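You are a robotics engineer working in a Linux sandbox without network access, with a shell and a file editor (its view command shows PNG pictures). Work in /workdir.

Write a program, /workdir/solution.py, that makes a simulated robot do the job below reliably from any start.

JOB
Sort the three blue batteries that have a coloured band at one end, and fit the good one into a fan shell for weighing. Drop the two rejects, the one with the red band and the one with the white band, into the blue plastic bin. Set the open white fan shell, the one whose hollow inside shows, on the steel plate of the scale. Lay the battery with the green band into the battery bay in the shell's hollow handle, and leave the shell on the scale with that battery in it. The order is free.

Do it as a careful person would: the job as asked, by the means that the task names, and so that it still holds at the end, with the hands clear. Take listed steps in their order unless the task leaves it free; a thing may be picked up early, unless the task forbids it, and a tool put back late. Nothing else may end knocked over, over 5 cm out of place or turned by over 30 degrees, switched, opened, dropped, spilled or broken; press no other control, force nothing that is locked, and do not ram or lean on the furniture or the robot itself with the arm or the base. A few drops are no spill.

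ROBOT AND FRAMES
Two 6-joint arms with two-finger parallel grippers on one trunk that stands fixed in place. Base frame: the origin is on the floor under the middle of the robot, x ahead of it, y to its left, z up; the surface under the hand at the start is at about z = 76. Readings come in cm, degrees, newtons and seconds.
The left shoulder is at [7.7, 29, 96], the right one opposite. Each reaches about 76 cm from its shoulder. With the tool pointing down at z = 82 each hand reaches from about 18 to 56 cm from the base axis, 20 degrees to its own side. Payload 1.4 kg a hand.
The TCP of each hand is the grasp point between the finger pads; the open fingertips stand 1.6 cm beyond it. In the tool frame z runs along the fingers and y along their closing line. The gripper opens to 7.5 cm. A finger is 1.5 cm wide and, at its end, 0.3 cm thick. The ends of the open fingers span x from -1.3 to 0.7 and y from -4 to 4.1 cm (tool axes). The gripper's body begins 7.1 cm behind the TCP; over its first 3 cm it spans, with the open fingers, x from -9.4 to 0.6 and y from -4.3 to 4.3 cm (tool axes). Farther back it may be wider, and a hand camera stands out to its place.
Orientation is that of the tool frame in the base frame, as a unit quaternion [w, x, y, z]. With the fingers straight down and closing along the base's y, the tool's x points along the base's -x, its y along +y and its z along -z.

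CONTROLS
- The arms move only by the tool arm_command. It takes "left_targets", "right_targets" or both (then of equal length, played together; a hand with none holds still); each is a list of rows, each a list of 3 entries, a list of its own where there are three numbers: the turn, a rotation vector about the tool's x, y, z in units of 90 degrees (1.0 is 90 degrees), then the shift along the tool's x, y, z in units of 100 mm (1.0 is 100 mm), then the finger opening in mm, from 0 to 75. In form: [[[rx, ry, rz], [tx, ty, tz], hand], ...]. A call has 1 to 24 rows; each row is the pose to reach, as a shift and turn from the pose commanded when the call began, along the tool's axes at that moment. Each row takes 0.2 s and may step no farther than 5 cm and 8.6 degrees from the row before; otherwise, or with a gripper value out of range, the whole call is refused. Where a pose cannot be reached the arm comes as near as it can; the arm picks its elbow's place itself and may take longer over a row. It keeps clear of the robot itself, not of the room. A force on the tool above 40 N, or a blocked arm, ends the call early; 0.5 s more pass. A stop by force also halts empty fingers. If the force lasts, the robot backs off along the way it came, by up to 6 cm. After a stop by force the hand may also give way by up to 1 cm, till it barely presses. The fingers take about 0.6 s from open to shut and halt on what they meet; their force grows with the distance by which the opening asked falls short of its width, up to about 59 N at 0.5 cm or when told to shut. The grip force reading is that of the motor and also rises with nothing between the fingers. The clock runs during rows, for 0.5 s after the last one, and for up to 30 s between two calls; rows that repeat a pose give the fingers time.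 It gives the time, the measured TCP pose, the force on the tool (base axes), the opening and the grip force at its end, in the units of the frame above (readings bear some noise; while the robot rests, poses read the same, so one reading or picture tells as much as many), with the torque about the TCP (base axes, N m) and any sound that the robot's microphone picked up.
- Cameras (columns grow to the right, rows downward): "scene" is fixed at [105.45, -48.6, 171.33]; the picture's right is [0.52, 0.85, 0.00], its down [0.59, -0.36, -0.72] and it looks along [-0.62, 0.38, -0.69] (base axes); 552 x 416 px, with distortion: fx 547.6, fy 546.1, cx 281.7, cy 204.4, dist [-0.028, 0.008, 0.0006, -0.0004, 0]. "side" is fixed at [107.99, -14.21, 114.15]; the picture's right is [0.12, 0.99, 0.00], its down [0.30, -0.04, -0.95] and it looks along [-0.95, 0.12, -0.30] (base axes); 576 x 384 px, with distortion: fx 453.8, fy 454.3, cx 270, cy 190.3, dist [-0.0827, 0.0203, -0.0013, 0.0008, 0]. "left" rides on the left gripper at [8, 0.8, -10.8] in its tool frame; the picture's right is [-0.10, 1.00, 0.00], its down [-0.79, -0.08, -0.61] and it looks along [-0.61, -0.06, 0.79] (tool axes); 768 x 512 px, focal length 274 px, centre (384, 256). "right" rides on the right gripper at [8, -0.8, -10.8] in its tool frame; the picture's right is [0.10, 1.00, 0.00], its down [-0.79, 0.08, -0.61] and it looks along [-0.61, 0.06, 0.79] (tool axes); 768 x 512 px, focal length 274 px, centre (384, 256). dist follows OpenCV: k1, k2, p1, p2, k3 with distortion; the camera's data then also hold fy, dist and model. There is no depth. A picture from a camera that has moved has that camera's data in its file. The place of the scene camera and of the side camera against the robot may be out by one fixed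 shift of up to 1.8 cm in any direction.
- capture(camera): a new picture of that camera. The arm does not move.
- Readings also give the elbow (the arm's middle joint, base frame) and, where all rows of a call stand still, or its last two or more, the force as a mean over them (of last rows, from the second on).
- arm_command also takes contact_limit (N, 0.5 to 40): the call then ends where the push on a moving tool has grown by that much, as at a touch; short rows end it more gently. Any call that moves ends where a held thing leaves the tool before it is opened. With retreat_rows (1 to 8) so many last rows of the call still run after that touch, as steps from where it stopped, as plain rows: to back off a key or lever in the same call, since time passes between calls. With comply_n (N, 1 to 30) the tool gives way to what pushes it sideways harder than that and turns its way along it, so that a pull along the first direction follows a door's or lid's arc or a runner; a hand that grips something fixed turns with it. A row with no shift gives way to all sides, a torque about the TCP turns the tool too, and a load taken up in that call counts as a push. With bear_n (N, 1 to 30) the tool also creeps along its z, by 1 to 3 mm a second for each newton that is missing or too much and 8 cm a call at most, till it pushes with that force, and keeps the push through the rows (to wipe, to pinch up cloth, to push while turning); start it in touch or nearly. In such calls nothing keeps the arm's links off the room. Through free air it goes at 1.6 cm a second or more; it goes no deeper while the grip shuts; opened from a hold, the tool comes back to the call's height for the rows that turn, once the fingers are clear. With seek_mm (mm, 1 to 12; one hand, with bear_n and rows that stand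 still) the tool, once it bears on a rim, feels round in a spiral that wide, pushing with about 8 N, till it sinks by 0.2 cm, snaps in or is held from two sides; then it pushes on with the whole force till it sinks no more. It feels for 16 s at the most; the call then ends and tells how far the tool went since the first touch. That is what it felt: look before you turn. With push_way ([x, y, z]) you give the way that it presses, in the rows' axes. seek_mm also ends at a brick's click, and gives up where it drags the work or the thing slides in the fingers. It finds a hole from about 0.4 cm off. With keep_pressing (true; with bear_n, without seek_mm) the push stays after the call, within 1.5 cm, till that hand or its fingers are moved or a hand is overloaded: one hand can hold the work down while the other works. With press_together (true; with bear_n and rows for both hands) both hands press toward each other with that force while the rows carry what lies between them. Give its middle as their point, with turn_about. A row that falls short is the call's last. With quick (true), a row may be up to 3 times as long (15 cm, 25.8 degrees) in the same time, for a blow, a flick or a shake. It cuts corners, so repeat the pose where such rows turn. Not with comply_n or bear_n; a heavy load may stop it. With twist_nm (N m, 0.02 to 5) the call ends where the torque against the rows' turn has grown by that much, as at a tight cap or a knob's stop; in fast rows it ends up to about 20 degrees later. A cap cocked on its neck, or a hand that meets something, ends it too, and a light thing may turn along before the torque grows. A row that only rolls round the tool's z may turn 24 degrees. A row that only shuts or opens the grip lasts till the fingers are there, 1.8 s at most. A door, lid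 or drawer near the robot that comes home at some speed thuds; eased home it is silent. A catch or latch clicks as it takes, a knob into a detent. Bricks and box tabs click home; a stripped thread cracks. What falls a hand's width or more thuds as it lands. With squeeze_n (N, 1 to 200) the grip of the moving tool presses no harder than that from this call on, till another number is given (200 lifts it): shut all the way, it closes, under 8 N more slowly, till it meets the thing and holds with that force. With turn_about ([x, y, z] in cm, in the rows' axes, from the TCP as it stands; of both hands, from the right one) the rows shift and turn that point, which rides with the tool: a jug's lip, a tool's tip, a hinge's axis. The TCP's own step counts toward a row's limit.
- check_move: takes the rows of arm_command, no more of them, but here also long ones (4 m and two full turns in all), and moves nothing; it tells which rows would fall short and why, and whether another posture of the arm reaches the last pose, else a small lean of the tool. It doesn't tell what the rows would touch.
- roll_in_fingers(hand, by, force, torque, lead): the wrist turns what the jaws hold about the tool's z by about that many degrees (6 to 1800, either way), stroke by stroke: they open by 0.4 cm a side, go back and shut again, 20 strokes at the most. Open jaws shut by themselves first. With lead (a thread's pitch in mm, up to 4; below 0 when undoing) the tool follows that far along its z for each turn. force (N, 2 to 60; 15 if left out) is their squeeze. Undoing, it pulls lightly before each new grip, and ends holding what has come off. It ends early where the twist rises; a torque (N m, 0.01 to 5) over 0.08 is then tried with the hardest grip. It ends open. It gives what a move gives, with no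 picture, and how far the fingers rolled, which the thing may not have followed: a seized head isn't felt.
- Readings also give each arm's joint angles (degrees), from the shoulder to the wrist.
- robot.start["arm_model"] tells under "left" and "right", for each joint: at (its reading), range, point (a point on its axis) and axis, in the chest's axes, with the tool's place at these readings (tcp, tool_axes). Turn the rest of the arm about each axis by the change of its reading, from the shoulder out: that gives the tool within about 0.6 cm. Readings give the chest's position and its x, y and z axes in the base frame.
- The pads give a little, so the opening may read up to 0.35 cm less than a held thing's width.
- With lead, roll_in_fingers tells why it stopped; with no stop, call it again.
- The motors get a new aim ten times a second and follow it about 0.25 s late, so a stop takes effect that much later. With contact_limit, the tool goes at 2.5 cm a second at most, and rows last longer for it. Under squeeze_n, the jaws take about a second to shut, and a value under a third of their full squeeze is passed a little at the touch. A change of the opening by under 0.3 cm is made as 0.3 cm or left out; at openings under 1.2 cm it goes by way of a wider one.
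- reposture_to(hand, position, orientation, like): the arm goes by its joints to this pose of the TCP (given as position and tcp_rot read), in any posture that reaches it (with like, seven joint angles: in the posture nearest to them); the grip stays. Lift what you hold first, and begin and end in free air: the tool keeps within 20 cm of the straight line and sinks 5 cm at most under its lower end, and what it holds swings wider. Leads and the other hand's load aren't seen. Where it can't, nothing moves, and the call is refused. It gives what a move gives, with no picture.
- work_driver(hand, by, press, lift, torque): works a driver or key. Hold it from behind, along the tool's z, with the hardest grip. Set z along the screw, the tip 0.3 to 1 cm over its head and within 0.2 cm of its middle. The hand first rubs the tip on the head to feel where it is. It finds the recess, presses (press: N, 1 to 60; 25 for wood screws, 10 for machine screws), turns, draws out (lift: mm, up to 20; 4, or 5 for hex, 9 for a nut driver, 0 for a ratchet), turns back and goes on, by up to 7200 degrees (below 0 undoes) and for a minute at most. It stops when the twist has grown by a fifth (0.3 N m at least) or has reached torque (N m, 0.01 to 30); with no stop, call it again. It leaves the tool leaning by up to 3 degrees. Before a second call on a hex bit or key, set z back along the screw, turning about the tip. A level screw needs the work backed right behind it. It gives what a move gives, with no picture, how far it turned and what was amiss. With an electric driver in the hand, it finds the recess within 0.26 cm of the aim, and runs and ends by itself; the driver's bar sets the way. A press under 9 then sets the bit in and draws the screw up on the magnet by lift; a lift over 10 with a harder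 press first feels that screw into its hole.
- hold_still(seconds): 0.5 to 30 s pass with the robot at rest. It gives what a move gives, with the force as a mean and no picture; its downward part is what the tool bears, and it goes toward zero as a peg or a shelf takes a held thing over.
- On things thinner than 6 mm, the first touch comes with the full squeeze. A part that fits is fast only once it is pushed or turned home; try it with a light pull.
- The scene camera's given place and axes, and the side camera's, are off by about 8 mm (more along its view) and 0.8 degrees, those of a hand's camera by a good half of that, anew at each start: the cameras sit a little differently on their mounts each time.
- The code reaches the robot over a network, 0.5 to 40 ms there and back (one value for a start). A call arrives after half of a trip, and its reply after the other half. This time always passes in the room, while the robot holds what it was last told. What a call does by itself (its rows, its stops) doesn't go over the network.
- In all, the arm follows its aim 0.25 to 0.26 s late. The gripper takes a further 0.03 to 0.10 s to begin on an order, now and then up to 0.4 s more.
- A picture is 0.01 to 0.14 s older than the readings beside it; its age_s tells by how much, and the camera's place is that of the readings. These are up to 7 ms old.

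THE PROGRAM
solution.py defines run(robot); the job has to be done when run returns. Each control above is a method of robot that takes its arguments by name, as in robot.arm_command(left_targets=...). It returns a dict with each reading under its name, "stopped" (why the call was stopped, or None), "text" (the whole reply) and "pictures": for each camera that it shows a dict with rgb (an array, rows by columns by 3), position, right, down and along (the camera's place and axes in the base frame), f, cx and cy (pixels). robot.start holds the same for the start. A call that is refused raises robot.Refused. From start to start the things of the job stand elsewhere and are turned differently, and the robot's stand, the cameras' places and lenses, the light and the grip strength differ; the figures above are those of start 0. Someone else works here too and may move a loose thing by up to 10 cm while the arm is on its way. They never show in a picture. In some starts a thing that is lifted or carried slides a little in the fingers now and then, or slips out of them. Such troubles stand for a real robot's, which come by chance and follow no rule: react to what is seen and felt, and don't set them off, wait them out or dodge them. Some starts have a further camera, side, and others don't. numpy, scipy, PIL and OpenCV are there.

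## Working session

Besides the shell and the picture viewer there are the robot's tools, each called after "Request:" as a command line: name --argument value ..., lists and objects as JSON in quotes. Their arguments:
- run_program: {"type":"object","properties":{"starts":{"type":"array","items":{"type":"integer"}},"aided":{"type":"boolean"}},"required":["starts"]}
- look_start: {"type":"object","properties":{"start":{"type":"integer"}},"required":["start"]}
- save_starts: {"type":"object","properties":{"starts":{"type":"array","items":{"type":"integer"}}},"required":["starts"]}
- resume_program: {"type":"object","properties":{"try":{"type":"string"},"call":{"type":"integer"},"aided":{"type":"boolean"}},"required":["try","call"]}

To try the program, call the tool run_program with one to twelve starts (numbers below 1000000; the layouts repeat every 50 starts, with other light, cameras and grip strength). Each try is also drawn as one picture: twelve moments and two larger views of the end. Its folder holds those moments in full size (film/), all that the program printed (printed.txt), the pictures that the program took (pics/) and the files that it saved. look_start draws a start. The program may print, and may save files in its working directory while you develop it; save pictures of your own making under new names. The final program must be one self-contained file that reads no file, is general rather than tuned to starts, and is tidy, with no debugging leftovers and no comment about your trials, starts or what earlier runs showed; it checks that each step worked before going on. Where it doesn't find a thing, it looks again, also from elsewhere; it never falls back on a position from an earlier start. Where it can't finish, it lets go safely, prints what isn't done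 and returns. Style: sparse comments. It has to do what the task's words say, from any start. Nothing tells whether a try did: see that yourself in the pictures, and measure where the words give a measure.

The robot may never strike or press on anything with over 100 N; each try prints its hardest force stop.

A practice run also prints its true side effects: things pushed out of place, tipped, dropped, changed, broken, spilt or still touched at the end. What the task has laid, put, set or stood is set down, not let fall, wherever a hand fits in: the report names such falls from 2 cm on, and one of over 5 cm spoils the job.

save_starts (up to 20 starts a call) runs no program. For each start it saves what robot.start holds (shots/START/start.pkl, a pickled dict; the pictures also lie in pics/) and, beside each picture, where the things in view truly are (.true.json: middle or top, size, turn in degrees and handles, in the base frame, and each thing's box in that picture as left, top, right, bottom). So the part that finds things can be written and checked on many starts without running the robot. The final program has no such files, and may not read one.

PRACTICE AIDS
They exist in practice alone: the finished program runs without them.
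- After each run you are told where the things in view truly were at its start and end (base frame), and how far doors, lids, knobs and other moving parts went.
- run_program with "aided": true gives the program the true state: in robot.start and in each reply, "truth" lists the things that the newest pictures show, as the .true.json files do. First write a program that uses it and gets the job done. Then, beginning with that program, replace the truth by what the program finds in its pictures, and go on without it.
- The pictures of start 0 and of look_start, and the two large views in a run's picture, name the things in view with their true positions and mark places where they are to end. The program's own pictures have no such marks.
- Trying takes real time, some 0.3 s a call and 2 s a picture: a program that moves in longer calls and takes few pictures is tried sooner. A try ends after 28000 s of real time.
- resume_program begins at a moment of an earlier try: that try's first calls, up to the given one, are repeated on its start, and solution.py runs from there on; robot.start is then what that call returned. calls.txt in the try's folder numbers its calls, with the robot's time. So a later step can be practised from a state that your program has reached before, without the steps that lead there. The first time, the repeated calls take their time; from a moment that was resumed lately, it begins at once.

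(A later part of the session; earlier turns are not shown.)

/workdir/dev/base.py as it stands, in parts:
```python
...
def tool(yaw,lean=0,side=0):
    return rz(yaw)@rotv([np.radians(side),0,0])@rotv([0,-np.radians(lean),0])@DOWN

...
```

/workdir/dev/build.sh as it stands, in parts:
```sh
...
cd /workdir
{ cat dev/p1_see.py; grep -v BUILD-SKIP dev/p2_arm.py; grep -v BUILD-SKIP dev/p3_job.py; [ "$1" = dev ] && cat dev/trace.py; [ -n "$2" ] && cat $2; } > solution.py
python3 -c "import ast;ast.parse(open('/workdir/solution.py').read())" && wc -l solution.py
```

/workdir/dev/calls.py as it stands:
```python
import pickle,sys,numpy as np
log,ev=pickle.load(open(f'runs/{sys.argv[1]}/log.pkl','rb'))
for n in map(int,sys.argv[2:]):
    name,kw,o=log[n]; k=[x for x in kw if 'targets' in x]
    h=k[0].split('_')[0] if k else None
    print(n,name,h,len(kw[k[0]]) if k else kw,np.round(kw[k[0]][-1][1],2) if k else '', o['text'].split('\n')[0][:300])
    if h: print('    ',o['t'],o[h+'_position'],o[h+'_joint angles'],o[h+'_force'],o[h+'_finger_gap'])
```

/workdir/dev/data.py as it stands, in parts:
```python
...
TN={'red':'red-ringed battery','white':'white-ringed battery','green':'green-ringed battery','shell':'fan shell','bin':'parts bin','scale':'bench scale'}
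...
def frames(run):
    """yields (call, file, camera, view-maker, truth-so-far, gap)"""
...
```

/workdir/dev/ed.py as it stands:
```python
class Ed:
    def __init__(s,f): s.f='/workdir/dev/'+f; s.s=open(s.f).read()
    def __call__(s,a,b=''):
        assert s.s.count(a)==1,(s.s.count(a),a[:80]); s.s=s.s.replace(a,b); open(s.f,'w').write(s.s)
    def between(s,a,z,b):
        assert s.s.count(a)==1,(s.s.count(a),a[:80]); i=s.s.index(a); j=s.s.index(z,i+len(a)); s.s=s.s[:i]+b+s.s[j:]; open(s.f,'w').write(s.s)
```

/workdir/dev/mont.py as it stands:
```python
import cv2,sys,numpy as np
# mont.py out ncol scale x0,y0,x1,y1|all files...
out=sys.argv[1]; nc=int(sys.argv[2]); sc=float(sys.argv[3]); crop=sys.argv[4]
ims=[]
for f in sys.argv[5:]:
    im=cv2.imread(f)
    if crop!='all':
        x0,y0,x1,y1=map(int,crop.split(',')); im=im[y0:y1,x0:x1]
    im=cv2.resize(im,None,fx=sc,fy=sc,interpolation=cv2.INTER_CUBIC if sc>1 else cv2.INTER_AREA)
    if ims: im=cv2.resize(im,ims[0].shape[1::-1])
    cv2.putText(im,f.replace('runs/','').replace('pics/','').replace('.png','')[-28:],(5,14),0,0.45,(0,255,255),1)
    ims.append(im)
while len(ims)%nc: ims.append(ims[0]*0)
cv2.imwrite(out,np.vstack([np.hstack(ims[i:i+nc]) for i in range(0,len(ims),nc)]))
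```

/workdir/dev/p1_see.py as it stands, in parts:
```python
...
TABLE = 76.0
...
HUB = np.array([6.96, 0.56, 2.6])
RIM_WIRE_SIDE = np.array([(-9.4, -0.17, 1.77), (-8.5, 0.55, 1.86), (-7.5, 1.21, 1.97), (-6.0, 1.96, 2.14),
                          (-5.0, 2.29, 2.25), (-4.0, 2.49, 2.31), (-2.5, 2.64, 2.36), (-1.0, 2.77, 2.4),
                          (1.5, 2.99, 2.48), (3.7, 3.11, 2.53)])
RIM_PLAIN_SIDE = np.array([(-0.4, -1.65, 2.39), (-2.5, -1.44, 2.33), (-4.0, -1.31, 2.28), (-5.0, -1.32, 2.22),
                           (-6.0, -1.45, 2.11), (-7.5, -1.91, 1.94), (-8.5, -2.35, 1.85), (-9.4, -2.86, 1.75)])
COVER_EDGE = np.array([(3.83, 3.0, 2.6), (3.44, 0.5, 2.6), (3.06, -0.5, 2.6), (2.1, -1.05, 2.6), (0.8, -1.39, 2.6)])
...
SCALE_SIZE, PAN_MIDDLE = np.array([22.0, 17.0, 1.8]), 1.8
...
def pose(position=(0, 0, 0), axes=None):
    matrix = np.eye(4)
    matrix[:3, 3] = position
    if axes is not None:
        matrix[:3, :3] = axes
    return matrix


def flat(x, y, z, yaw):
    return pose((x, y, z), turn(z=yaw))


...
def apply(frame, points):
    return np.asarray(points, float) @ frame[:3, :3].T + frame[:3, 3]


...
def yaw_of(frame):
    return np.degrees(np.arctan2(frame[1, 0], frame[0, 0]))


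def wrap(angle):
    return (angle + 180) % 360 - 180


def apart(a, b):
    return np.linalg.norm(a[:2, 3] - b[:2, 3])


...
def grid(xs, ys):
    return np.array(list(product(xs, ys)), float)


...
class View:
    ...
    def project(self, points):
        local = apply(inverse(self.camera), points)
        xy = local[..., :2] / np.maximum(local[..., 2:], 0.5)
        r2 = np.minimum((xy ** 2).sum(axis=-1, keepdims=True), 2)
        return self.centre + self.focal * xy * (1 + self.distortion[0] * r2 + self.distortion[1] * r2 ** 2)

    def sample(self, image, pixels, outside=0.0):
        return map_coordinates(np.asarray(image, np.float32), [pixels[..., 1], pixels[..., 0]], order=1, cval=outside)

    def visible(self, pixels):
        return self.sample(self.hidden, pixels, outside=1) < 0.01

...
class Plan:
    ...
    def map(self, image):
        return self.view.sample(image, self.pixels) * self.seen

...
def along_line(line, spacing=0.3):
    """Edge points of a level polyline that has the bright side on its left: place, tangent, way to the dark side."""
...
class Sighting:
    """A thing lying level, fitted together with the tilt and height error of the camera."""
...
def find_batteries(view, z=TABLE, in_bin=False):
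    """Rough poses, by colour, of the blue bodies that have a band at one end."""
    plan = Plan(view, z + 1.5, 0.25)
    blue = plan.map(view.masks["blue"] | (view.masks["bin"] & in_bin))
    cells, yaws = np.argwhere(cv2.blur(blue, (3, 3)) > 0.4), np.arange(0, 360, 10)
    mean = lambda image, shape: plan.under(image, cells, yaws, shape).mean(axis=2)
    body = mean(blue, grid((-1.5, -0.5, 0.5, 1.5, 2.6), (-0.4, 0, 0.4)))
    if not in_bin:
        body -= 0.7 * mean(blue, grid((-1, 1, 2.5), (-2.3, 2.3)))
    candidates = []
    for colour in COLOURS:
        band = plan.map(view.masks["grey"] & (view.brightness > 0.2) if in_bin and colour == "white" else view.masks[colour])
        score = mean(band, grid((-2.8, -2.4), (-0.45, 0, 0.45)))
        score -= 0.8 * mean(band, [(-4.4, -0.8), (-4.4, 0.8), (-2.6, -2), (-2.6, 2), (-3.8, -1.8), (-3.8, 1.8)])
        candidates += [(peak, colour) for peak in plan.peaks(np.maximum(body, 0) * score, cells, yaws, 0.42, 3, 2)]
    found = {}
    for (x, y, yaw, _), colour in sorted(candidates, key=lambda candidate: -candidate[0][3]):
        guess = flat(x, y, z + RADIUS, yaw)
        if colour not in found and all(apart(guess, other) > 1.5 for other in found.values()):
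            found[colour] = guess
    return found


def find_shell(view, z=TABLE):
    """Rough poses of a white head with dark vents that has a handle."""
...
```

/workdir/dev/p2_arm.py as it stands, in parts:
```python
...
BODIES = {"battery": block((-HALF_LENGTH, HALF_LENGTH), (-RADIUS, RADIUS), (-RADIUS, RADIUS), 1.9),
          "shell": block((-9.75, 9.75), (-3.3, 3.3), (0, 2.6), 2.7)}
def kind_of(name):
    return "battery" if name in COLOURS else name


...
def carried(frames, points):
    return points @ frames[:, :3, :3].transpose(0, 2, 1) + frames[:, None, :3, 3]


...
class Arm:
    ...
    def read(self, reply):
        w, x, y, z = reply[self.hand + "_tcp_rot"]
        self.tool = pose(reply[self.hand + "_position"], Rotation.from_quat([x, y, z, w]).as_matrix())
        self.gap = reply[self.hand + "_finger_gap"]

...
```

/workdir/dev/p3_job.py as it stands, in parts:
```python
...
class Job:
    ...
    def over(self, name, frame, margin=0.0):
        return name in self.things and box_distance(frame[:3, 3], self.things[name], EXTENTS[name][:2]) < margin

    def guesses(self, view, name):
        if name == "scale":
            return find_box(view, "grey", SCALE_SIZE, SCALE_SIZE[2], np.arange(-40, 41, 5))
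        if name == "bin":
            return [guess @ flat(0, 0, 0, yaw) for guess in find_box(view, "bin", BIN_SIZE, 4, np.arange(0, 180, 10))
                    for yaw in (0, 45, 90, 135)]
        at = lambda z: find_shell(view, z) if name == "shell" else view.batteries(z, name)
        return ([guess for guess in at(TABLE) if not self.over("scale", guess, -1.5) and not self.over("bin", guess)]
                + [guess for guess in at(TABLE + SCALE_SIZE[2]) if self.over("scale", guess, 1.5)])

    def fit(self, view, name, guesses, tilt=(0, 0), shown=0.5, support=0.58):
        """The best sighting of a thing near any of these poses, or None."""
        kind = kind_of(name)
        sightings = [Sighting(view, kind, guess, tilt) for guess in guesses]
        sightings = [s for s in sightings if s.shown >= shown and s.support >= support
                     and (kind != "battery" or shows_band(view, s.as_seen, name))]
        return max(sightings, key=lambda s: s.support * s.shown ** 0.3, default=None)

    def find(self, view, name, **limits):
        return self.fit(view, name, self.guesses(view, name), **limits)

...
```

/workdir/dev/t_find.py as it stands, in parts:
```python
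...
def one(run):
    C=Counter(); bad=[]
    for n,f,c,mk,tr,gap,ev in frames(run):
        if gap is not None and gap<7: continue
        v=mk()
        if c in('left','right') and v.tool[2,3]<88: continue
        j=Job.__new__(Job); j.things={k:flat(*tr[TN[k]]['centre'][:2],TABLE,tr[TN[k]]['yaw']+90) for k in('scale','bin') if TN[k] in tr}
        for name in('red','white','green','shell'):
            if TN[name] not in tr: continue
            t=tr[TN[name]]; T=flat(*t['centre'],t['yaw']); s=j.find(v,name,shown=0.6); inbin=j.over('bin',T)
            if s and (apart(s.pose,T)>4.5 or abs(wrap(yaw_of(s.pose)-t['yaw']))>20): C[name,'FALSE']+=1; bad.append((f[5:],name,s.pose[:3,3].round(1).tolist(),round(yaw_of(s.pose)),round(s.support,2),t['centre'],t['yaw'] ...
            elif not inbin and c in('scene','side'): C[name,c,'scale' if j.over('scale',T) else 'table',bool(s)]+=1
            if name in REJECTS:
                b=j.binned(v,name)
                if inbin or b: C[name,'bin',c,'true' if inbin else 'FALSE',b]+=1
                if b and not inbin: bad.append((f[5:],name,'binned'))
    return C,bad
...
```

```bash
cd /workdir/dev; python3 - <<'EOF'
from ed import Ed
e=Ed('p3_job.py')
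e.between('''        return ([guess for guess in at(TABLE)''','''    def fit(''','''        found = [guess for guess in at(TABLE) if not self.over("scale", guess, -1.5) and not self.over("bin", guess)]
        found += [guess for guess in at(TABLE + SCALE_SIZE[2]) if self.over("scale", guess, 1.5)]
        # Lying in the white shell, any battery may seem to have a white band.
        return [guess for guess in found if not (name == "white" and "shell" in self.done and self.over("shell", guess, 4))]

''')
e=Ed('p1_see.py')
e('blue = plan.map(view.masks["blue"] | (view.masks["bin"] & in_bin))','blue = plan.map(view.masks["blue"])')
e=Ed('t_find.py')
e("j=Job.__new__(Job); j.things={k:flat(*tr[TN[k]]['centre'][:2],TABLE,tr[TN[k]]['yaw']+90) for k in('scale','bin') if TN[k] in tr}",
  "j=Job.__new__(Job); j.things={k:flat(*tr[TN[k]]['centre'][:2],TABLE,tr[TN[k]]['yaw']+90*(k!='shell')) for k in('scale','bin','shell') if TN[k] in tr}; j.done={'shell'} if 'shell' in j.things and j.over('scale',j.things['shell']) else set()")
e("            elif not inbin and c in('scene','side'): C[name,c,","            elif not inbin and (c in('scene','side') or v.visible(v.project(apply(T,BODIES[kind_of(name)]))).mean()>0.9 and apart(T,v.tool)<25): C[name,c.replace('left','hand').replace('right','hand'),")
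e("if inbin or b: C[name,'bin',c,","if inbin and (c in('scene','side') or apart(T,v.tool)<12) or b and not inbin: C[name,'bin',c,")
e("v.tool[2,3]<88","v.tool[2,3]<84")
EOF
cd ..; python3 dev/t_find.py runs/008_start*
```

```text
008_start17/pics/058_right.png green [39.8, 3.4, 76.8] -50 0.65 [43.0, -0.3, 76.9] -44.0
008_start17/pics/085_right.png green [43.3, 5.0, 76.9] -52 0.93 [43.0, -0.3, 76.9] -44.0
008_start8/pics/000_side.png white [18.3, 20.3, 76.9] -101 1.0 [21.7, 16.8, 76.9] -105.0
green FALSE 2; green hand scale False 2; green hand scale True 44; green hand table False 6; green hand table True 35; green scene scale True 24; green scene table False 12; green scene table True 10; green side scale False 11; green side scale True 13; green side table False 16; green side table True 6; red bin left true False 2; red bin left true True 15; red bin scene true False 3; red bin scene true True 35; red bin side true False 38; red hand table True 20; red scene table True 8; red side table False 2; red side table True 6; shell hand scale False 27; shell hand scale True 18; shell hand table True 16; shell scene scale False 18; shell scene scale True 7; shell scene table False 5; shell scene table True 16; shell side scale False 13; shell side scale True 12; shell side table False 6; shell side table True 15; white FALSE 1; white bin left true True 9; white bin scene true True 38; white bin side true False 21; white bin side true True 17; white hand table False 1; white hand table True 30; white scene table False 1; white scene table True 7; white side table False 1; white side table True 6
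```

```bash
cd /workdir; cat > dev/t_shell.py <<'EOF'
from data import *
out=[];fs=[]
for run in sys.argv[1:]:
    k=0
    for n,f,c,mk,tr,gap,ev in frames(run):
        if gap is None or gap<7 or TN['shell'] not in tr: continue
        t=tr[TN['shell']]
        if t['centre'][2]<78.5 or t['centre'][2]>80: continue
        v=mk(); T=flat(*t['centre'][:2],77.8,t['yaw'])
        if v.tool[2,3]<84 or v.visible(v.project(apply(T,BODIES['shell']))).mean()<0.9 or apart(T,v.tool)>25: continue
        G=find_shell(v,77.8); g=min(G,key=lambda g:np.linalg.norm((apply(g,HUB)-apply(T,HUB))[:2]),default=None)
        s0=max((Sighting(v,'shell',T@pose((x,y,0))) for x,y in grid((-1,0,1),(-1,0,1))),key=lambda s:s.support)
        s=max((Sighting(v,'shell',g) for g in G),key=lambda s:s.support,default=None)
        if (s is None or s.support<0.58) and k<3: k+=1; fs.append(f); print(f[5:],'z%d'%v.tool[2,3],'truthfit %.2f'%s0.support,'hub err',None if g is None else (np.linalg.norm((apply(g,HUB)-apply(T,HUB))[:2]).round(1),round(wrap(yaw_of(g)-t['yaw']))),s and round(s.support,2))
open('/tmp/fs','w').write(' '.join(fs))
EOF
python3 dev/t_shell.py runs/008_start*; python3 dev/mont.py dev/a.png 3 0.55 all $(cat /tmp/fs | tr ' ' '\n' | awk 'NR%3==1' | head -6)
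```

```text
008_start12/pics/129_right.png z85 truthfit 0.90 hub err (np.float64(0.3), -34) 0.29
008_start12/pics/134_right.png z99 truthfit 0.98 hub err (np.float64(1.5), 32) 0.31
008_start12/pics/155_right.png z99 truthfit 0.93 hub err (np.float64(1.5), 32) 0.32
008_start17/pics/118_right.png z85 truthfit 0.85 hub err (np.float64(0.4), -26) 0.33
008_start21/pics/118_right.png z94 truthfit 0.95 hub err (np.float64(1.4), 66) 0.32
008_start21/pics/186_left.png z87 truthfit 0.29 hub err (np.float64(6.5), -70) 0.1
008_start21/pics/201_left.png z87 truthfit 0.29 hub err (np.float64(5.3), 89) 0.08
008_start35/pics/134_right.png z88 truthfit 0.89 hub err (np.float64(0.7), -49) 0.27
008_start6/pics/085_right.png z89 truthfit 0.90 hub err (np.float64(1.1), -55) 0.28
008_start6/pics/133_right.png z99 truthfit 0.95 hub err (np.float64(2.1), -34) 0.3
008_start6/pics/139_right.png z87 truthfit 0.98 hub err (np.float64(0.6), -40) 0.35
008_start8/pics/123_right.png z99 truthfit 0.95 hub err (np.float64(1.6), -28) 0.32
008_start8/pics/138_right.png z87 truthfit 0.84 hub err (np.float64(0.5), -31) 0.29
008_start8/pics/206_right.png z100 truthfit 0.95 hub err (np.float64(1.5), -29) 0.3
008_start9/pics/158_right.png z87 truthfit 0.99 hub err (np.float64(1.0), -33) 0.34
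```

View /workdir/dev/a.png

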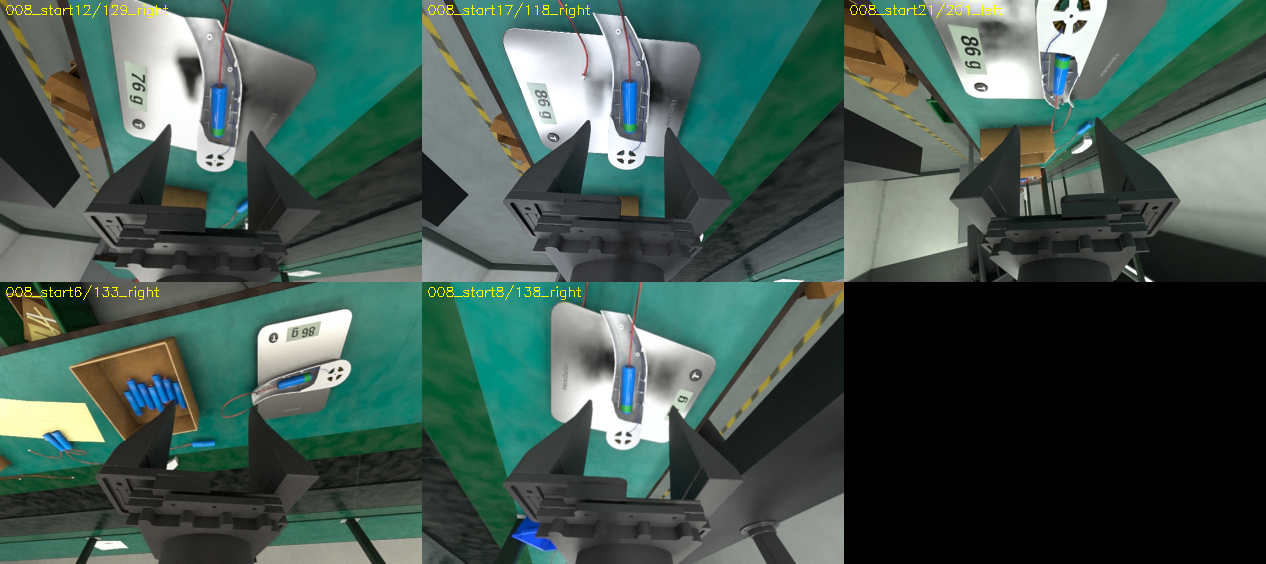

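```bash
cd /workdir/dev; python3 - <<'EOF'
from ed import Ed
e=Ed('p1_see.py')
e.between('''        guesses.append(flat(x, y, z, yaws[gaussian''','''def find_box''','''        frames = np.array([flat(x, y, z, yaw) @ pose((-HUB[0], -HUB[1], 0)) for yaw in yaws])
        beside = lambda offset: view.sample(view.brightness, view.project(carried(frames, rim + offset * inward)))
        contrast = np.clip(np.max([beside(offset) for offset in (-0.3, -0.1, 0.1)], axis=0) - beside(0.6), -0.1, 0.2).mean(axis=1)
        guesses += [frames[i] for i in {gaussian_filter1d(merit, 1, mode="wrap").argmax() for merit in (score, contrast)}]
    return guesses


''')
e('''    yaws, guesses = np.arange(0, 360, 3), []
''','''    rim, _, inward = np.vstack([along_line(line) for line in (RIM_WIRE_SIDE, COVER_EDGE, RIM_PLAIN_SIDE)]).transpose(1, 0, 2)
    inward = inward / np.linalg.norm(inward, axis=1, keepdims=True)
    yaws, guesses = np.arange(0, 360, 3), []
''')
e('''def inverse(frame):''','''def carried(frames, points):
    return points @ frames[:, :3, :3].transpose(0, 2, 1) + frames[:, None, :3, 3]


def inverse(frame):''')
e=Ed('p2_arm.py')
e('''def carried(frames, points):
    return points @ frames[:, :3, :3].transpose(0, 2, 1) + frames[:, None, :3, 3]


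''','')
EOF
cd ..; python3 dev/t_find.py runs/008_start* | tr ';' '\n' | grep -E "shell|FALSE" | tr '\n' ';'
cat > dev/sum.py <<'EOF'
import sys,re,pickle,numpy as np
for run in sys.argv[1:]:
    L=open(run+'/trace.txt').read().split('\n'); out=[]
    for l in L:
        b=l[l.find(']')+2:].strip(); n=l[1:l.find(' ')]
        if b.startswith(('== discard','== weigh','== lay_in','== put_aside')): out.append(b[3:].replace('discard ','').replace('weigh ','').replace('lay_in ','').upper()+'@'+n)
        elif b.startswith('SETBACK'): out.append('!'+n+' '+b.split(' : ')[1][:70])
        elif b.startswith('NOTE'): out.append('note@'+n)
        elif b.startswith('binned') and 'False' in b: out.append('unseen@'+n)
        elif b.startswith('seat'): out.append(b[:b.find(' x ')])
        elif 'Error' in l: out.append(l)
    print(run[5:],' '.join(out))
EOF
dev/build.sh dev
```

```text
green FALSE 2; shell hand scale False 6; shell hand scale True 39; shell hand table True 16; shell scene scale True 25; shell scene table False 5; shell scene table True 16; shell side scale True 25; shell side table False 6; shell side table True 15; white FALSE 1;1228 solution.py
```

Request:
run_program --starts '[0,1,2,3,19,29,30,39]' --aided true

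```text
start 0: the program ran to its end; ended at 182 s after 130 calls; force stops 0; side effects: none; picture: runs/009_start0/film.png
truly, at the start (base frame, cm): red-ringed battery middle [26.7, 11.9, 76.9], turned -147.0 degrees; parts bin middle [46.2, 17.7, 79.3], turned 7.0 degrees; white-ringed battery middle [30.8, -7.1, 76.9], turned -138.0 degrees; fan shell middle [51.5, -4.1, 77.3], turned -116.0 degrees; bench scale pan top [37.8, -27.0, 77.8], turned -90.0 degrees; green-ringed battery middle [38.8, -6.2, 76.9], turned -160.0 degrees; battery bay top [52.3, -3.8, 76.2], turned -116.0 degrees; battery lead middle [28.4, -10.1, 77.0]; white-ringed battery plug middle [25.2, -16.9, 76.2], turned 62.0 degrees; battery lead middle [22.2, -16.6, 76.2]; red-ringed battery plug middle [20.8, 4.9, 76.8], turned 58.0 degrees; bench scale middle [36.0, -27.0, 76.9], turned -90.0 degrees; bench scale tare button middle [27.4, -32.5, 77.9], slid to -0.0 (shut 0.0, open 0.2); battery lead middle [16.8, 4.6, 75.3]; fan wheel middle [49.0, -10.6, 77.2], turned to -0.0 degrees (shut 0.0, open 360.0)
truly, at the end (base frame, cm): red-ringed battery middle [45.7, 17.2, 77.3], turned 101.0 degrees; parts bin middle [46.2, 17.7, 79.3], turned 7.0 degrees; white-ringed battery middle [47.9, 17.2, 77.3], turned -76.0 degrees; fan shell middle [51.5, -4.1, 77.3], turned -116.0 degrees; bench scale pan top [37.8, -27.0, 77.8], turned -90.0 degrees; green-ringed battery middle [38.6, -6.5, 76.9], turned -169.0 degrees; battery bay top [52.3, -3.8, 76.2], turned -116.0 degrees; bench scale tare button middle [27.4, -32.5, 77.9], slid to -0.0 (shut 0.0, open 0.2); coiled-lead battery middle [36.1, -54.0, 77.3], turned 0.0 degrees; battery lead middle [43.6, 24.4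, 83.0]; bench scale middle [36.0, -27.0, 76.9], turned -90.0 degrees; coiled-lead battery middle [34.6, -56.1, 77.3], turned 180.0 degrees; coiled-lead battery middle [33.7, -58.1, 77.3], turned 0.0 degrees; small carton middle [33.5, -60.5, 79.8], turned -88.0 degrees; coiled-lead battery middle [35.8, -60.2, 77.3], turned 180.0 degrees; coiled-lead battery middle [34.9, -62.2, 77.3], turned 0.0 degrees
truly, parts that move: bench scale tare button slides from 0 (shut) to 2 (open) mm: -0 at the start, -0 to -0 on the way, -0 at the end; fan wheel turns from 0 (shut) to 360 (open) degrees: -0 at the start, -0 to -0 on the way, -0 at the end
setback: a lead lies across the white-banded battery
setback: the fan shell is not where it was
setback: the fan shell is not where it was
setback: the fan shell is not where it was
setback: the fan shell is not where it was
setback: the fan shell is not where it was
setback: the fan shell has moved
setback: the fan shell is not where it was
not done: the fan shell is not on the scale
not done: the green-banded battery is not in the battery bay

start 1: the program ran to its end; ended at 127 s after 113 calls; force stops 0; side effects: none; picture: runs/009_start1/film.png
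truly, at the start (base frame, cm): red-ringed battery middle [47.6, 7.6, 76.9], turned -47.0 degrees; parts bin middle [46.1, 23.0, 79.3], turned 169.0 degrees; white-ringed battery middle [35.1, 9.6, 76.9], turned -168.0 degrees; fan shell middle [58.5, -18.3, 77.3], turned 82.0 degrees; bench scale pan top [42.8, -27.0, 77.8], turned -90.0 degrees; green-ringed battery middle [39.5, -2.5, 76.9], turned -8.0 degrees; battery bay top [57.9, -19.0, 76.2], turned 82.0 degrees; battery lead middle [22.9, 5.8, 75.6]; bench scale tare button middle [32.4, -32.5, 77.9], slid to -0.0 (shut 0.0, open 0.2); bench scale middle [41.0, -27.0, 76.9], turned -90.0 degrees; battery lead middle [50.9, -2.8, 76.2]; battery lead middle [56.5, -1.0, 76.3]; fan wheel middle [59.0, -11.4, 77.2], turned to 0.0 degrees (shut 0.0, open 360.0)
truly, at the end (base frame, cm): red-ringed battery middle [47.3, 23.5, 77.3], turned -100.0 degrees; parts bin middle [46.1, 23.0, 79.3], turned 169.0 degrees; white-ringed battery middle [46.5, 18.7, 78.2], turned 137.0 degrees; fan shell middle [43.0, -27.2, 79.1], turned 99.0 degrees; bench scale pan top [42.8, -27.0, 77.8], turned -90.0 degrees; green-ringed battery middle [42.8, -28.3, 79.0], turned -80.0 degrees; battery bay top [42.5, -28.0, 78.0], turned 99.0 degrees; bench scale tare button middle [32.4, -32.5, 77.9], slid to -0.0 (shut 0.0, open 0.2); battery lead middle [37.5, 22.0, 84.9]; battery lead middle [46.2, -39.5, 78.4]; bench scale middle [41.0, -27.0, 76.9], turned -90.0 degrees; coiled-lead battery middle [41.1, -54.0, 77.3], turned 0.0 degrees; coiled-lead battery middle [39.6, -56.1, 77.3], turned 180.0 degrees; coiled-lead battery middle [38.7, -58.1, 77.3], turned 0.0 degrees; fan wheel middle [41.4, -20.5, 79.0], turned to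 -0.1 degrees (shut 0.0, open 360.0); small carton middle [38.5, -60.5, 79.8], turned -88.0 degrees
truly, parts that move: bench scale tare button slides from 0 (shut) to 2 (open) mm: -0 at the start, -0 to -0 on the way, -0 at the end; fan wheel turns from 0 (shut) to 360 (open) degrees: 0 at the start, -0.2 to 0 on the way, -0.1 at the end

start 2: the program ran to its end; ended at 140 s after 117 calls; force stops 0; side effects: none; picture: runs/009_start2/film.png
truly, at the start (base frame, cm): red-ringed battery middle [44.8, -0.1, 76.9], turned -54.0 degrees; parts bin middle [43.7, 27.7, 79.3], turned -68.0 degrees; white-ringed battery middle [35.6, -2.3, 76.9], turned 146.0 degrees; fan shell middle [57.8, -6.9, 77.4], turned 73.0 degrees; bench scale pan top [42.8, -27.0, 77.8], turned -90.0 degrees; green-ringed battery middle [34.5, -12.1, 76.9], turned 120.0 degrees; battery bay top [57.0, -7.4, 76.3], turned 73.0 degrees; battery lead middle [24.2, 3.7, 75.8]; white-ringed battery plug middle [24.6, 0.7, 76.5], turned -12.0 degrees; battery lead middle [27.9, -2.7, 76.2]; bench scale middle [41.0, -27.0, 76.9], turned -90.0 degrees; bench scale tare button middle [32.4, -32.5, 77.9], slid to -0.0 (shut 0.0, open 0.2); battery lead middle [50.7, -10.3, 76.4]; fan wheel middle [59.2, -0.1, 77.2], turned to 0.0 degrees (shut 0.0, open 360.0)
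truly, at the end (base frame, cm): red-ringed battery middle [42.8, 27.9, 77.3], turned 30.0 degrees; parts bin middle [43.7, 27.8, 79.3], turned -68.0 degrees; white-ringed battery middle [42.7, 31.2, 77.3], turned -160.0 degrees; fan shell middle [43.3, -27.4, 79.1], turned -81.0 degrees; bench scale pan top [42.8, -27.0, 77.8], turned -90.0 degrees; green-ringed battery middle [43.4, -25.9, 79.1], turned 99.0 degrees; battery bay top [43.8, -26.6, 78.0], turned -81.0 degrees; bench scale tare button middle [32.4, -32.5, 77.9], slid to -0.0 (shut 0.0, open 0.2); battery lead middle [36.6, 25.0, 82.3]; fan wheel middle [45.0, -34.1, 79.0], turned to 0.3 degrees (shut 0.0, open 360.0); coiled-lead battery middle [41.1, -54.0, 77.3], turned 0.0 degrees; bench scale middle [41.0, -27.0, 76.9], turned -90.0 degrees; coiled-lead battery middle [39.6, -56.1, 77.3], turned 180.0 degrees; coiled-lead battery middle [38.7, -58.1, 77.3], turned 0.0 degrees; small carton middle [38.5, -60.5, 79.8], turned -88.0 degrees; coiled-lead battery middle [40.8, -60.2, 77.3], turned 180.0 degrees
truly, parts that move: bench scale tare button slides from 0 (shut) to 2 (open) mm: -0 at the start, -0 to -0 on the way, -0 at the end; fan wheel turns from 0 (shut) to 360 (open) degrees: 0 at the start, 0 to 0.3 on the way, 0.3 at the end
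setback: the fan shell is not where it was

start 3: the program ran to its end; ended at 134 s after 108 calls; force stops 0; side effects: none; picture: runs/009_start3/film.png
truly, at the start (base frame, cm): red-ringed battery middle [43.9, 13.2, 76.9], turned 29.0 degrees; parts bin middle [47.8, 25.3, 79.4], turned 104.0 degrees; white-ringed battery middle [34.5, 13.4, 76.9], turned -109.0 degrees; fan shell middle [59.3, -1.4, 77.3], turned -92.0 degrees; bench scale pan top [42.8, -22.0, 77.8], turned -90.0 degrees; green-ringed battery middle [49.5, 6.4, 76.9], turned 171.0 degrees; battery bay top [59.8, -0.8, 76.2], turned -92.0 degrees; battery lead middle [31.6, 0.9, 76.2]; battery lead middle [38.1, 6.9, 76.2]; battery lead middle [47.6, 18.5, 78.6]; bench scale tare button middle [32.4, -27.5, 77.9], slid to -0.0 (shut 0.0, open 0.2); bench scale middle [41.0, -22.0, 76.9], turned -90.0 degrees; fan wheel middle [59.6, -8.4, 77.2], turned to -0.0 degrees (shut 0.0, open 360.0)
truly, at the end (base frame, cm): red-ringed battery middle [47.1, 25.0, 77.6], turned 25.0 degrees; parts bin middle [47.8, 25.6, 79.4], turned 103.0 degrees; white-ringed battery middle [47.5, 27.8, 77.4], turned 26.0 degrees; fan shell middle [42.8, -22.0, 79.1], turned -80.0 degrees; bench scale pan top [42.8, -22.0, 77.8], turned -90.0 degrees; green-ringed battery middle [43.1, -21.4, 78.9], turned 101.0 degrees; battery bay top [43.2, -21.3, 78.0], turned -80.0 degrees; bench scale tare button middle [32.4, -27.5, 77.9], slid to -0.0 (shut 0.0, open 0.2); coiled-lead battery middle [41.1, -49.0, 77.3], turned 0.0 degrees; coiled-lead battery middle [39.7, -51.0, 77.3], turned 180.0 degrees; coiled-lead battery middle [38.8, -53.1, 77.3], turned 0.0 degrees; fan wheel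 middle [44.6, -28.8, 79.0], turned to -0.1 degrees (shut 0.0, open 360.0); small carton middle [38.5, -55.5, 79.8], turned -88.0 degrees; coiled-lead battery middle [40.8, -55.2, 77.3], turned 180.0 degrees; coiled-lead battery middle [40.0, -57.2, 77.3], turned 0.0 degrees; coiled-lead battery middle [38.5, -59.2, 77.3], turned 180.0 degrees
truly, parts that move: bench scale tare button slides from 0 (shut) to 2 (open) mm: -0 at the start, -0 to -0 on the way, -0 at the end; fan wheel turns from 0 (shut) to 360 (open) degrees: -0 at the start, -0.1 to 0.1 on the way, -0.1 at the end

start 19: the program ran to its end; ended at 163 s after 131 calls; force stops 0; side effects: none; picture: runs/009_start19/film.png
truly, at the start (base frame, cm): red-ringed battery middle [22.2, 16.8, 76.9], turned -2.0 degrees; parts bin middle [41.8, 33.2, 79.3], turned -108.0 degrees; white-ringed battery middle [26.7, 8.9, 76.9], turned 25.0 degrees; fan shell middle [47.9, 6.2, 77.3], turned -100.0 degrees; bench scale pan top [37.8, -17.0, 77.8], turned -90.0 degrees; green-ringed battery middle [38.3, -1.2, 76.9], turned -138.0 degrees; battery bay top [48.6, 6.8, 76.2], turned -100.0 degrees; battery lead middle [30.8, -9.8, 76.2]; battery lead middle [34.6, 17.0, 76.3]; battery lead middle [37.7, 15.5, 76.3]; bench scale middle [36.0, -17.0, 76.9], turned -90.0 degrees; bench scale tare button middle [27.4, -22.5, 77.9], slid to -0.0 (shut 0.0, open 0.2); fan wheel middle [47.3, -0.7, 77.2], turned to 0.0 degrees (shut 0.0, open 360.0)
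truly, at the end (base frame, cm): red-ringed battery middle [41.6, 31.6, 77.3], turned 7.0 degrees; parts bin middle [41.8, 33.2, 79.3], turned -108.0 degrees; white-ringed battery middle [40.9, 33.8, 77.3], turned 7.0 degrees; fan shell middle [37.9, -17.0, 79.1], turned -78.0 degrees; bench scale pan top [37.8, -17.0, 77.8], turned -90.0 degrees; green-ringed battery middle [38.2, -15.8, 78.9], turned 104.0 degrees; battery bay top [38.3, -16.2, 78.0], turned -78.0 degrees; coiled-lead battery middle [36.1, -44.0, 77.3], turned 0.0 degrees; coiled-lead battery middle [34.6, -46.1, 77.3], turned 180.0 degrees; coiled-lead battery middle [33.7, -48.1, 77.3], turned 0.0 degrees; small carton middle [33.5, -50.5, 79.8], turned -88.0 degrees; coiled-lead battery middle [35.8, -50.2, 77.3], turned 180.0 degrees; coiled-lead battery middle [34.9, -52.2, 77.3], turned 0.0 degrees; battery lead middle [42.2, 30.6, 78.2]; battery lead middle [50.3, 35.2, 83.6]; coiled-lead battery middle [33.4, -54.3, 77.3], turned 180.0 degrees
truly, parts that move: bench scale tare button slides from 0 (shut) to 2 (open) mm: -0 at the start, -0 to -0 on the way, -0 at the end; fan wheel turns from 0 (shut) to 360 (open) degrees: 0 at the start, -0.8 to 0.2 on the way, -0.8 at the end
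setback: a lead lies across the red-banded battery
setback: a lead lies across the red-banded battery
setback: the right arm stopped: stopped in row 2 (right hand): the held thing left the tool; the commanded pose is now the measured one

start 29: the program ran to its end; ended at 250 s after 202 calls; force stops 0; side effects: blue bin was pushed out of place; picture: runs/009_start29/film.png
truly, at the start (base frame, cm): red-ringed battery middle [33.4, 9.5, 76.9], turned -20.0 degrees; parts bin middle [40.2, 23.9, 79.3], turned -161.0 degrees; white-ringed battery middle [23.3, 4.1, 76.9], turned 134.0 degrees; fan shell middle [50.1, -11.2, 77.3], turned 167.0 degrees; bench scale pan top [37.8, -27.0, 77.8], turned -90.0 degrees; green-ringed battery middle [32.0, -13.4, 76.9], turned -102.0 degrees; battery bay top [50.6, -11.9, 76.2], turned 167.0 degrees; bench scale middle [36.0, -27.0, 76.9], turned -90.0 degrees; fan wheel middle [43.2, -10.2, 77.2], turned to -0.0 degrees (shut 0.0, open 360.0); bench scale tare button middle [27.4, -32.5, 77.9], slid to -0.0 (shut 0.0, open 0.2); battery lead middle [45.3, 6.1, 76.2]; battery lead middle [14.7, 11.9, 71.7]
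truly, at the end (base frame, cm): red-ringed battery middle [43.3, 20.6, 77.4], turned -56.0 degrees; parts bin middle [40.4, 18.7, 79.3], turned -165.0 degrees; white-ringed battery middle [40.4, 18.9, 77.3], turned 126.0 degrees; fan shell middle [37.9, -27.3, 79.1], turned 96.0 degrees; bench scale pan top [37.8, -27.0, 77.8], turned -90.0 degrees; green-ringed battery middle [37.7, -27.7, 78.9], turned -84.0 degrees; battery bay top [37.4, -28.0, 78.0], turned 96.0 degrees; battery lead middle [33.4, 24.2, 82.6]; bench scale tare button middle [27.4, -32.5, 77.9], slid to -0.0 (shut 0.0, open 0.2); bench scale middle [36.0, -27.0, 76.9], turned -90.0 degrees; coiled-lead battery middle [36.1, -54.0, 77.3], turned 0.0 degrees; battery lead middle [35.6, -23.8, 78.1]; coiled-lead battery middle [34.6, -56.1, 77.3], turned 180.0 degrees; fan wheel middle [36.6, -20.4, 79.0], turned to 0.6 degrees (shut 0.0, open 360.0); coiled-lead battery middle [33.7, -58.1, 77.3], turned 0.0 degrees; small carton middle [33.5, -60.5, 79.8], turned -88.0 degrees
truly, parts that move: fan wheel turns from 0 (shut) to 360 (open) degrees: -0 at the start, -0.1 to 0.6 on the way, 0.6 at the end; bench scale tare button slides from 0 (shut) to 2 (open) mm: -0 at the start, -0 to -0 on the way, -0 at the end
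setback: the white-banded battery is not properly between the fingers
setback: the white-banded battery is not properly between the fingers
setback: the white-banded battery is not properly between the fingers
setback: the right arm fell short

start 30: the program ran to its end; ended at 201 s after 145 calls; force stops 0; side effects: scale tipped; scale was pushed out of place; shell left is still touched; picture: runs/009_start30/film.png
truly, at the start (base frame, cm): red-ringed battery middle [33.6, 6.9, 76.9], turned 65.0 degrees; parts bin middle [49.3, 19.7, 79.3], turned -25.0 degrees; white-ringed battery middle [25.4, -1.0, 76.9], turned 115.0 degrees; fan shell middle [50.4, -4.2, 77.3], turned 173.0 degrees; bench scale pan top [37.8, -22.0, 77.8], turned -90.0 degrees; green-ringed battery middle [36.8, -8.1, 76.9], turned -64.0 degrees; battery bay top [51.0, -4.8, 76.2], turned 173.0 degrees; bench scale middle [36.0, -22.0, 76.9], turned -90.0 degrees; bench scale tare button middle [27.4, -27.5, 77.9], slid to -0.0 (shut 0.0, open 0.2); battery lead middle [18.9, 10.2, 75.4]; battery lead middle [43.0, -17.8, 76.2]; white-ringed battery plug middle [17.6, 7.5, 73.1], turned -48.0 degrees; fan wheel middle [43.4, -3.9, 77.2], turned to 0.0 degrees (shut 0.0, open 360.0); battery lead middle [38.1, 18.4, 76.2]; coiled-lead battery middle [34.6, -51.1, 77.3], turned 180.0 degrees
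truly, at the end (base frame, cm): red-ringed battery middle [46.1, 22.2, 77.3], turned -134.0 degrees; parts bin middle [48.6, 19.6, 79.3], turned -28.0 degrees; white-ringed battery middle [47.9, 19.5, 77.4], turned -158.0 degrees; fan shell middle [32.5, -43.0, 95.1], turned -40.0 degrees; bench scale pan top [33.0, -44.7, 81.4], turned 94.0 degrees; green-ringed battery middle [28.9, -39.7, 96.1], turned 164.0 degrees; battery bay top [32.1, -42.1, 94.1], turned -40.0 degrees; battery lead middle [26.2, -39.1, 89.4]; fan wheel middle [38.1, -47.0, 94.1], turned to -4.3 degrees (shut 0.0, open 360.0); battery lead middle [40.2, 14.6, 83.4]; bench scale middle [31.1, -44.2, 82.1], turned 94.0 degrees; battery lead middle [44.5, 20.3, 78.9]; white-ringed battery plug middle [40.5, 12.9, 80.5], turned 76.0 degrees; small carton middle [33.7, -56.6, 79.8], turned -86.0 degrees; coiled-lead battery middle [35.8, -55.6, 77.3], turned -178.0 degrees; coiled-lead battery middle [35.0, -57.7, 77.3], turned 1.0 degrees
truly, parts that move: bench scale tare button slides from 0 (shut) to 2 (open) mm: -0 at the start, -0 to -0 on the way, -0 at the end; fan wheel turns from 0 (shut) to 360 (open) degrees: 0 at the start, -8.1 to 0.5 on the way, -4.3 at the end
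setback: the right arm fell short
setback: the right arm fell short
setback: the fan shell is not where it was
114, in attempt
    action(*arguments)
    ~~~~~~^^^^^^^^^^^^
  File "solution.py", line 1183, in f
    try: r=g(s,*a,**k)
           ~^^^^^^^^^^
  File "solution.py", line 1070, in lay_in
    arm = self.fetch(colour, "shell", SEAT[None])
  File "solution.py", line 1016, in fetch
    return self.pick(name, self.things[place] @ goals)
                           ~~~~~~~~~~~^^^^^^^
KeyError: 'shell'

start 39: the program ran to its end; ended at 233 s after 169 calls; force stops 0; side effects: none; picture: runs/009_start39/film.png
truly, at the start (base frame, cm): red-ringed battery middle [44.9, 3.8, 76.9], turned 57.0 degrees; parts bin middle [48.2, 26.3, 79.3], turned -108.0 degrees; white-ringed battery middle [31.1, 11.2, 76.9], turned -91.0 degrees; fan shell middle [60.9, -0.8, 77.3], turned -58.0 degrees; bench scale pan top [47.8, -22.0, 77.8], turned -90.0 degrees; green-ringed battery middle [40.4, -5.3, 76.9], turned -159.0 degrees; battery bay top [61.0, 0.1, 76.2], turned -58.0 degrees; battery lead middle [30.3, -10.6, 76.1]; battery lead middle [32.1, -1.6, 76.2]; bench scale tare button middle [37.4, -27.5, 77.9], slid to -0.0 (shut 0.0, open 0.2); bench scale middle [46.0, -22.0, 76.9], turned -90.0 degrees; battery lead middle [49.4, 14.6, 77.3]
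truly, at the end (base frame, cm): red-ringed battery middle [48.5, 27.0, 77.3], turned 16.0 degrees; parts bin middle [48.2, 26.3, 79.3], turned -108.0 degrees; white-ringed battery middle [47.8, 24.6, 77.3], turned 14.0 degrees; fan shell middle [48.0, -22.3, 79.1], turned 99.0 degrees; bench scale pan top [47.8, -22.0, 77.8], turned -90.0 degrees; green-ringed battery middle [47.5, -23.1, 79.2], turned -87.0 degrees; battery bay top [47.5, -23.1, 78.0], turned 99.0 degrees; bench scale tare button middle [37.4, -27.5, 77.9], slid to -0.0 (shut 0.0, open 0.2); coiled-lead battery middle [44.6, -51.1, 77.3], turned 180.0 degrees; battery lead middle [39.7, -23.8, 78.2]; coiled-lead battery middle [46.1, -49.0, 77.3], turned 0.0 degrees; coiled-lead battery middle [43.7, -53.1, 77.3], turned 0.0 degrees; small carton middle [43.5, -55.5, 79.8], turned -88.0 degrees; coiled-lead battery middle [45.8, -55.2, 77.3], turned 180.0 degrees; coiled-lead battery middle [44.9, -57.2, 77.3], turned 0.0 degrees; coiled-lead battery middle [43.4, -59.3, 77.3], turned 180.0 degrees
truly, parts that move: bench scale tare button slides from 0 (shut) to 2 (open) mm: -0 at the start, -0 to -0 on the way, -0 at the end; fan wheel turns from 0 (shut) to 360 (open) degrees: 0 at the start, -1 to 0 on the way, -0.9 at the end
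setback: the fan shell is not where it was
setback: the fan shell is not properly between the fingers
setback: the left arm stopped: stopped in row 3 (left hand): the held thing left the tool; the commanded pose is now the measured one
```

```bash
cd /workdir
python3 dev/sum.py runs/009_start*; sed -n '/== weigh/,$p' runs/009_start0/trace.txt | cut -c1-160 | head -8;  sed -n '/== weigh/,$p' runs/009_start2/trace.txt | cut -c1-160 | head -8
```

```text
009_start0 RED@0 WHITE@23 !25 a lead lies across the white-banded battery SHELL@26 !32 the fan shell is not where it was SHELL@34 !43 the fan shell is not where it was SHELL@45 !56 the fan shell is not where it was SHELL@58 !67 the fan shell is not where it was SHELL@69 !80 the fan shell is not where it was SHELL@82 !95 the fan shell has moved SHELL@97 !99 the fan shell is not where it was WHITE@101
009_start1 RED@0 WHITE@24 unseen@51 SHELL@56 GREEN@77 seat [0.48, 0.56, -0.2] unseen@113 unseen@113
009_start19 RED@0 !3 a lead lies across the red-banded battery WHITE@4 RED@26 !28 a lead lies across the red-banded battery SHELL@29 !43 the right arm stopped: stopped in row 2 (right hand): the held thing l PUT_ASIDE@44 SHELL@56 GREEN@79 seat [0.28, 0.19, 0.22] RED@104
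009_start2 RED@0 WHITE@25 SHELL@44 !49 the fan shell is not where it was SHELL@51 GREEN@82 seat [0.55, 0.69, 0.48]
009_start29 RED@0 WHITE@24 !32 the white-banded battery is not properly between the fingers WHITE@36 !47 the white-banded battery is not properly between the fingers WHITE@51 !65 the white-banded battery is not properly between the fingers SHELL@69 GREEN@96 seat [-0.6, 0.37, 0.01] WHITE@121 !138 the right arm fell short PUT_ASIDE@139 WHITE@148 unseen@175 unseen@175 unseen@175 unseen@175 RED@175
009_start3 RED@0 WHITE@26 SHELL@50 GREEN@72 seat [-0.01, 0.11, 0.23] unseen@108 unseen@108
009_start30 RED@0 WHITE@21 SHELL@42 GREEN@68 !95 the right arm fell short PUT_ASIDE@96 !98 the right arm fell short PUT_ASIDE@99 GREEN@108 !125 the fan shell is not where it was PUT_ASIDE@128 GREEN@138 unseen@145 KeyError: 'shell'
009_start39 RED@0 WHITE@24 SHELL@43 !48 the fan shell is not where it was SHELL@50 !66 the fan shell is not properly between the fingers SHELL@70 !82 the left arm stopped: stopped in row 3 (left hand): the held thing lef SHELL@86 PUT_ASIDE@105 GREEN@139 seat [-0.31, -0.36, 0.25]
[26 37s] == weigh shell
[26 37s] grasp shell right cost 1.1 (1.19 0.44 2.39 y1.1) lean 10 side -6 at (51.32 -5.24 76.15 y-113.2)
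[28 44s]  travel left (29.00 40.00 100.00 y-160.0) lean -0 side 0 off [-0.5, -0.1, -0.1]
[29 49s]  travel right (49.78 -7.58 87.35 y-112.2) lean 10 side -6 off [-0.1, -0.1, 0.4]
[30 49s]   sight shell (52.37 -5.09 75.71 y-116.6) sh 1.00 su 0.91 tilt [-4.2, 6.0] tool-in [3.48, -1.21, 12.04] TRUE [51.5, -4.1, 77.3] y-116.0 t0
[30 49s] grasp shell right cost -0.2 (1.24 0.50 2.21 y0.8) lean 15 side -3 at (52.37 -5.09 75.71 y-116.6)
[31 51s]    move (52.09 -6.84 80.88 y-116.5) err [-0.35, -0.11, -1.12] trail [0.4, 0.2, 0.72] F [8.7, 5.4, -1.2]
[32 51s] SETBACK in sight : the fan shell is not where it was
[44 56s] == weigh shell
[44 56s] grasp shell right cost 3.4 (0.52 0.76 2.61 y-176.7) lean 20 side -9 at (57.82 -7.46 76.03 y72.1)
[45 61s]  travel left (29.00 40.00 100.00 y-160.0) lean -0 side 0 off [-0.1, -0.1, -0.5]
[46 65s]  travel right (55.05 -9.26 87.00 y-104.6) lean 20 side -9 off [-0.1, -0.1, 0.3]
[47 65s]   sight shell (57.85 -8.17 75.15 y69.3) sh 0.95 su 0.96 tilt [2.1, 4.0] tool-in [-2.09, 2.31, 12.15] TRUE [57.8, -6.9, 77.3] y73.0 t0
[47 65s] grasp shell right cost 1.7 (0.59 0.67 2.42 y-177.8) lean 20 side -6 at (57.85 -8.17 75.15 y69.3)
[48 67s]    move (57.00 -8.34 80.37 y-110.2) err [0.46, 0.31, 0.7] trail [-0.36, -0.26, -1.0] F [4.4, 1.1, 2.2]
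[49 67s] SETBACK in sight : the fan shell is not where it was
```

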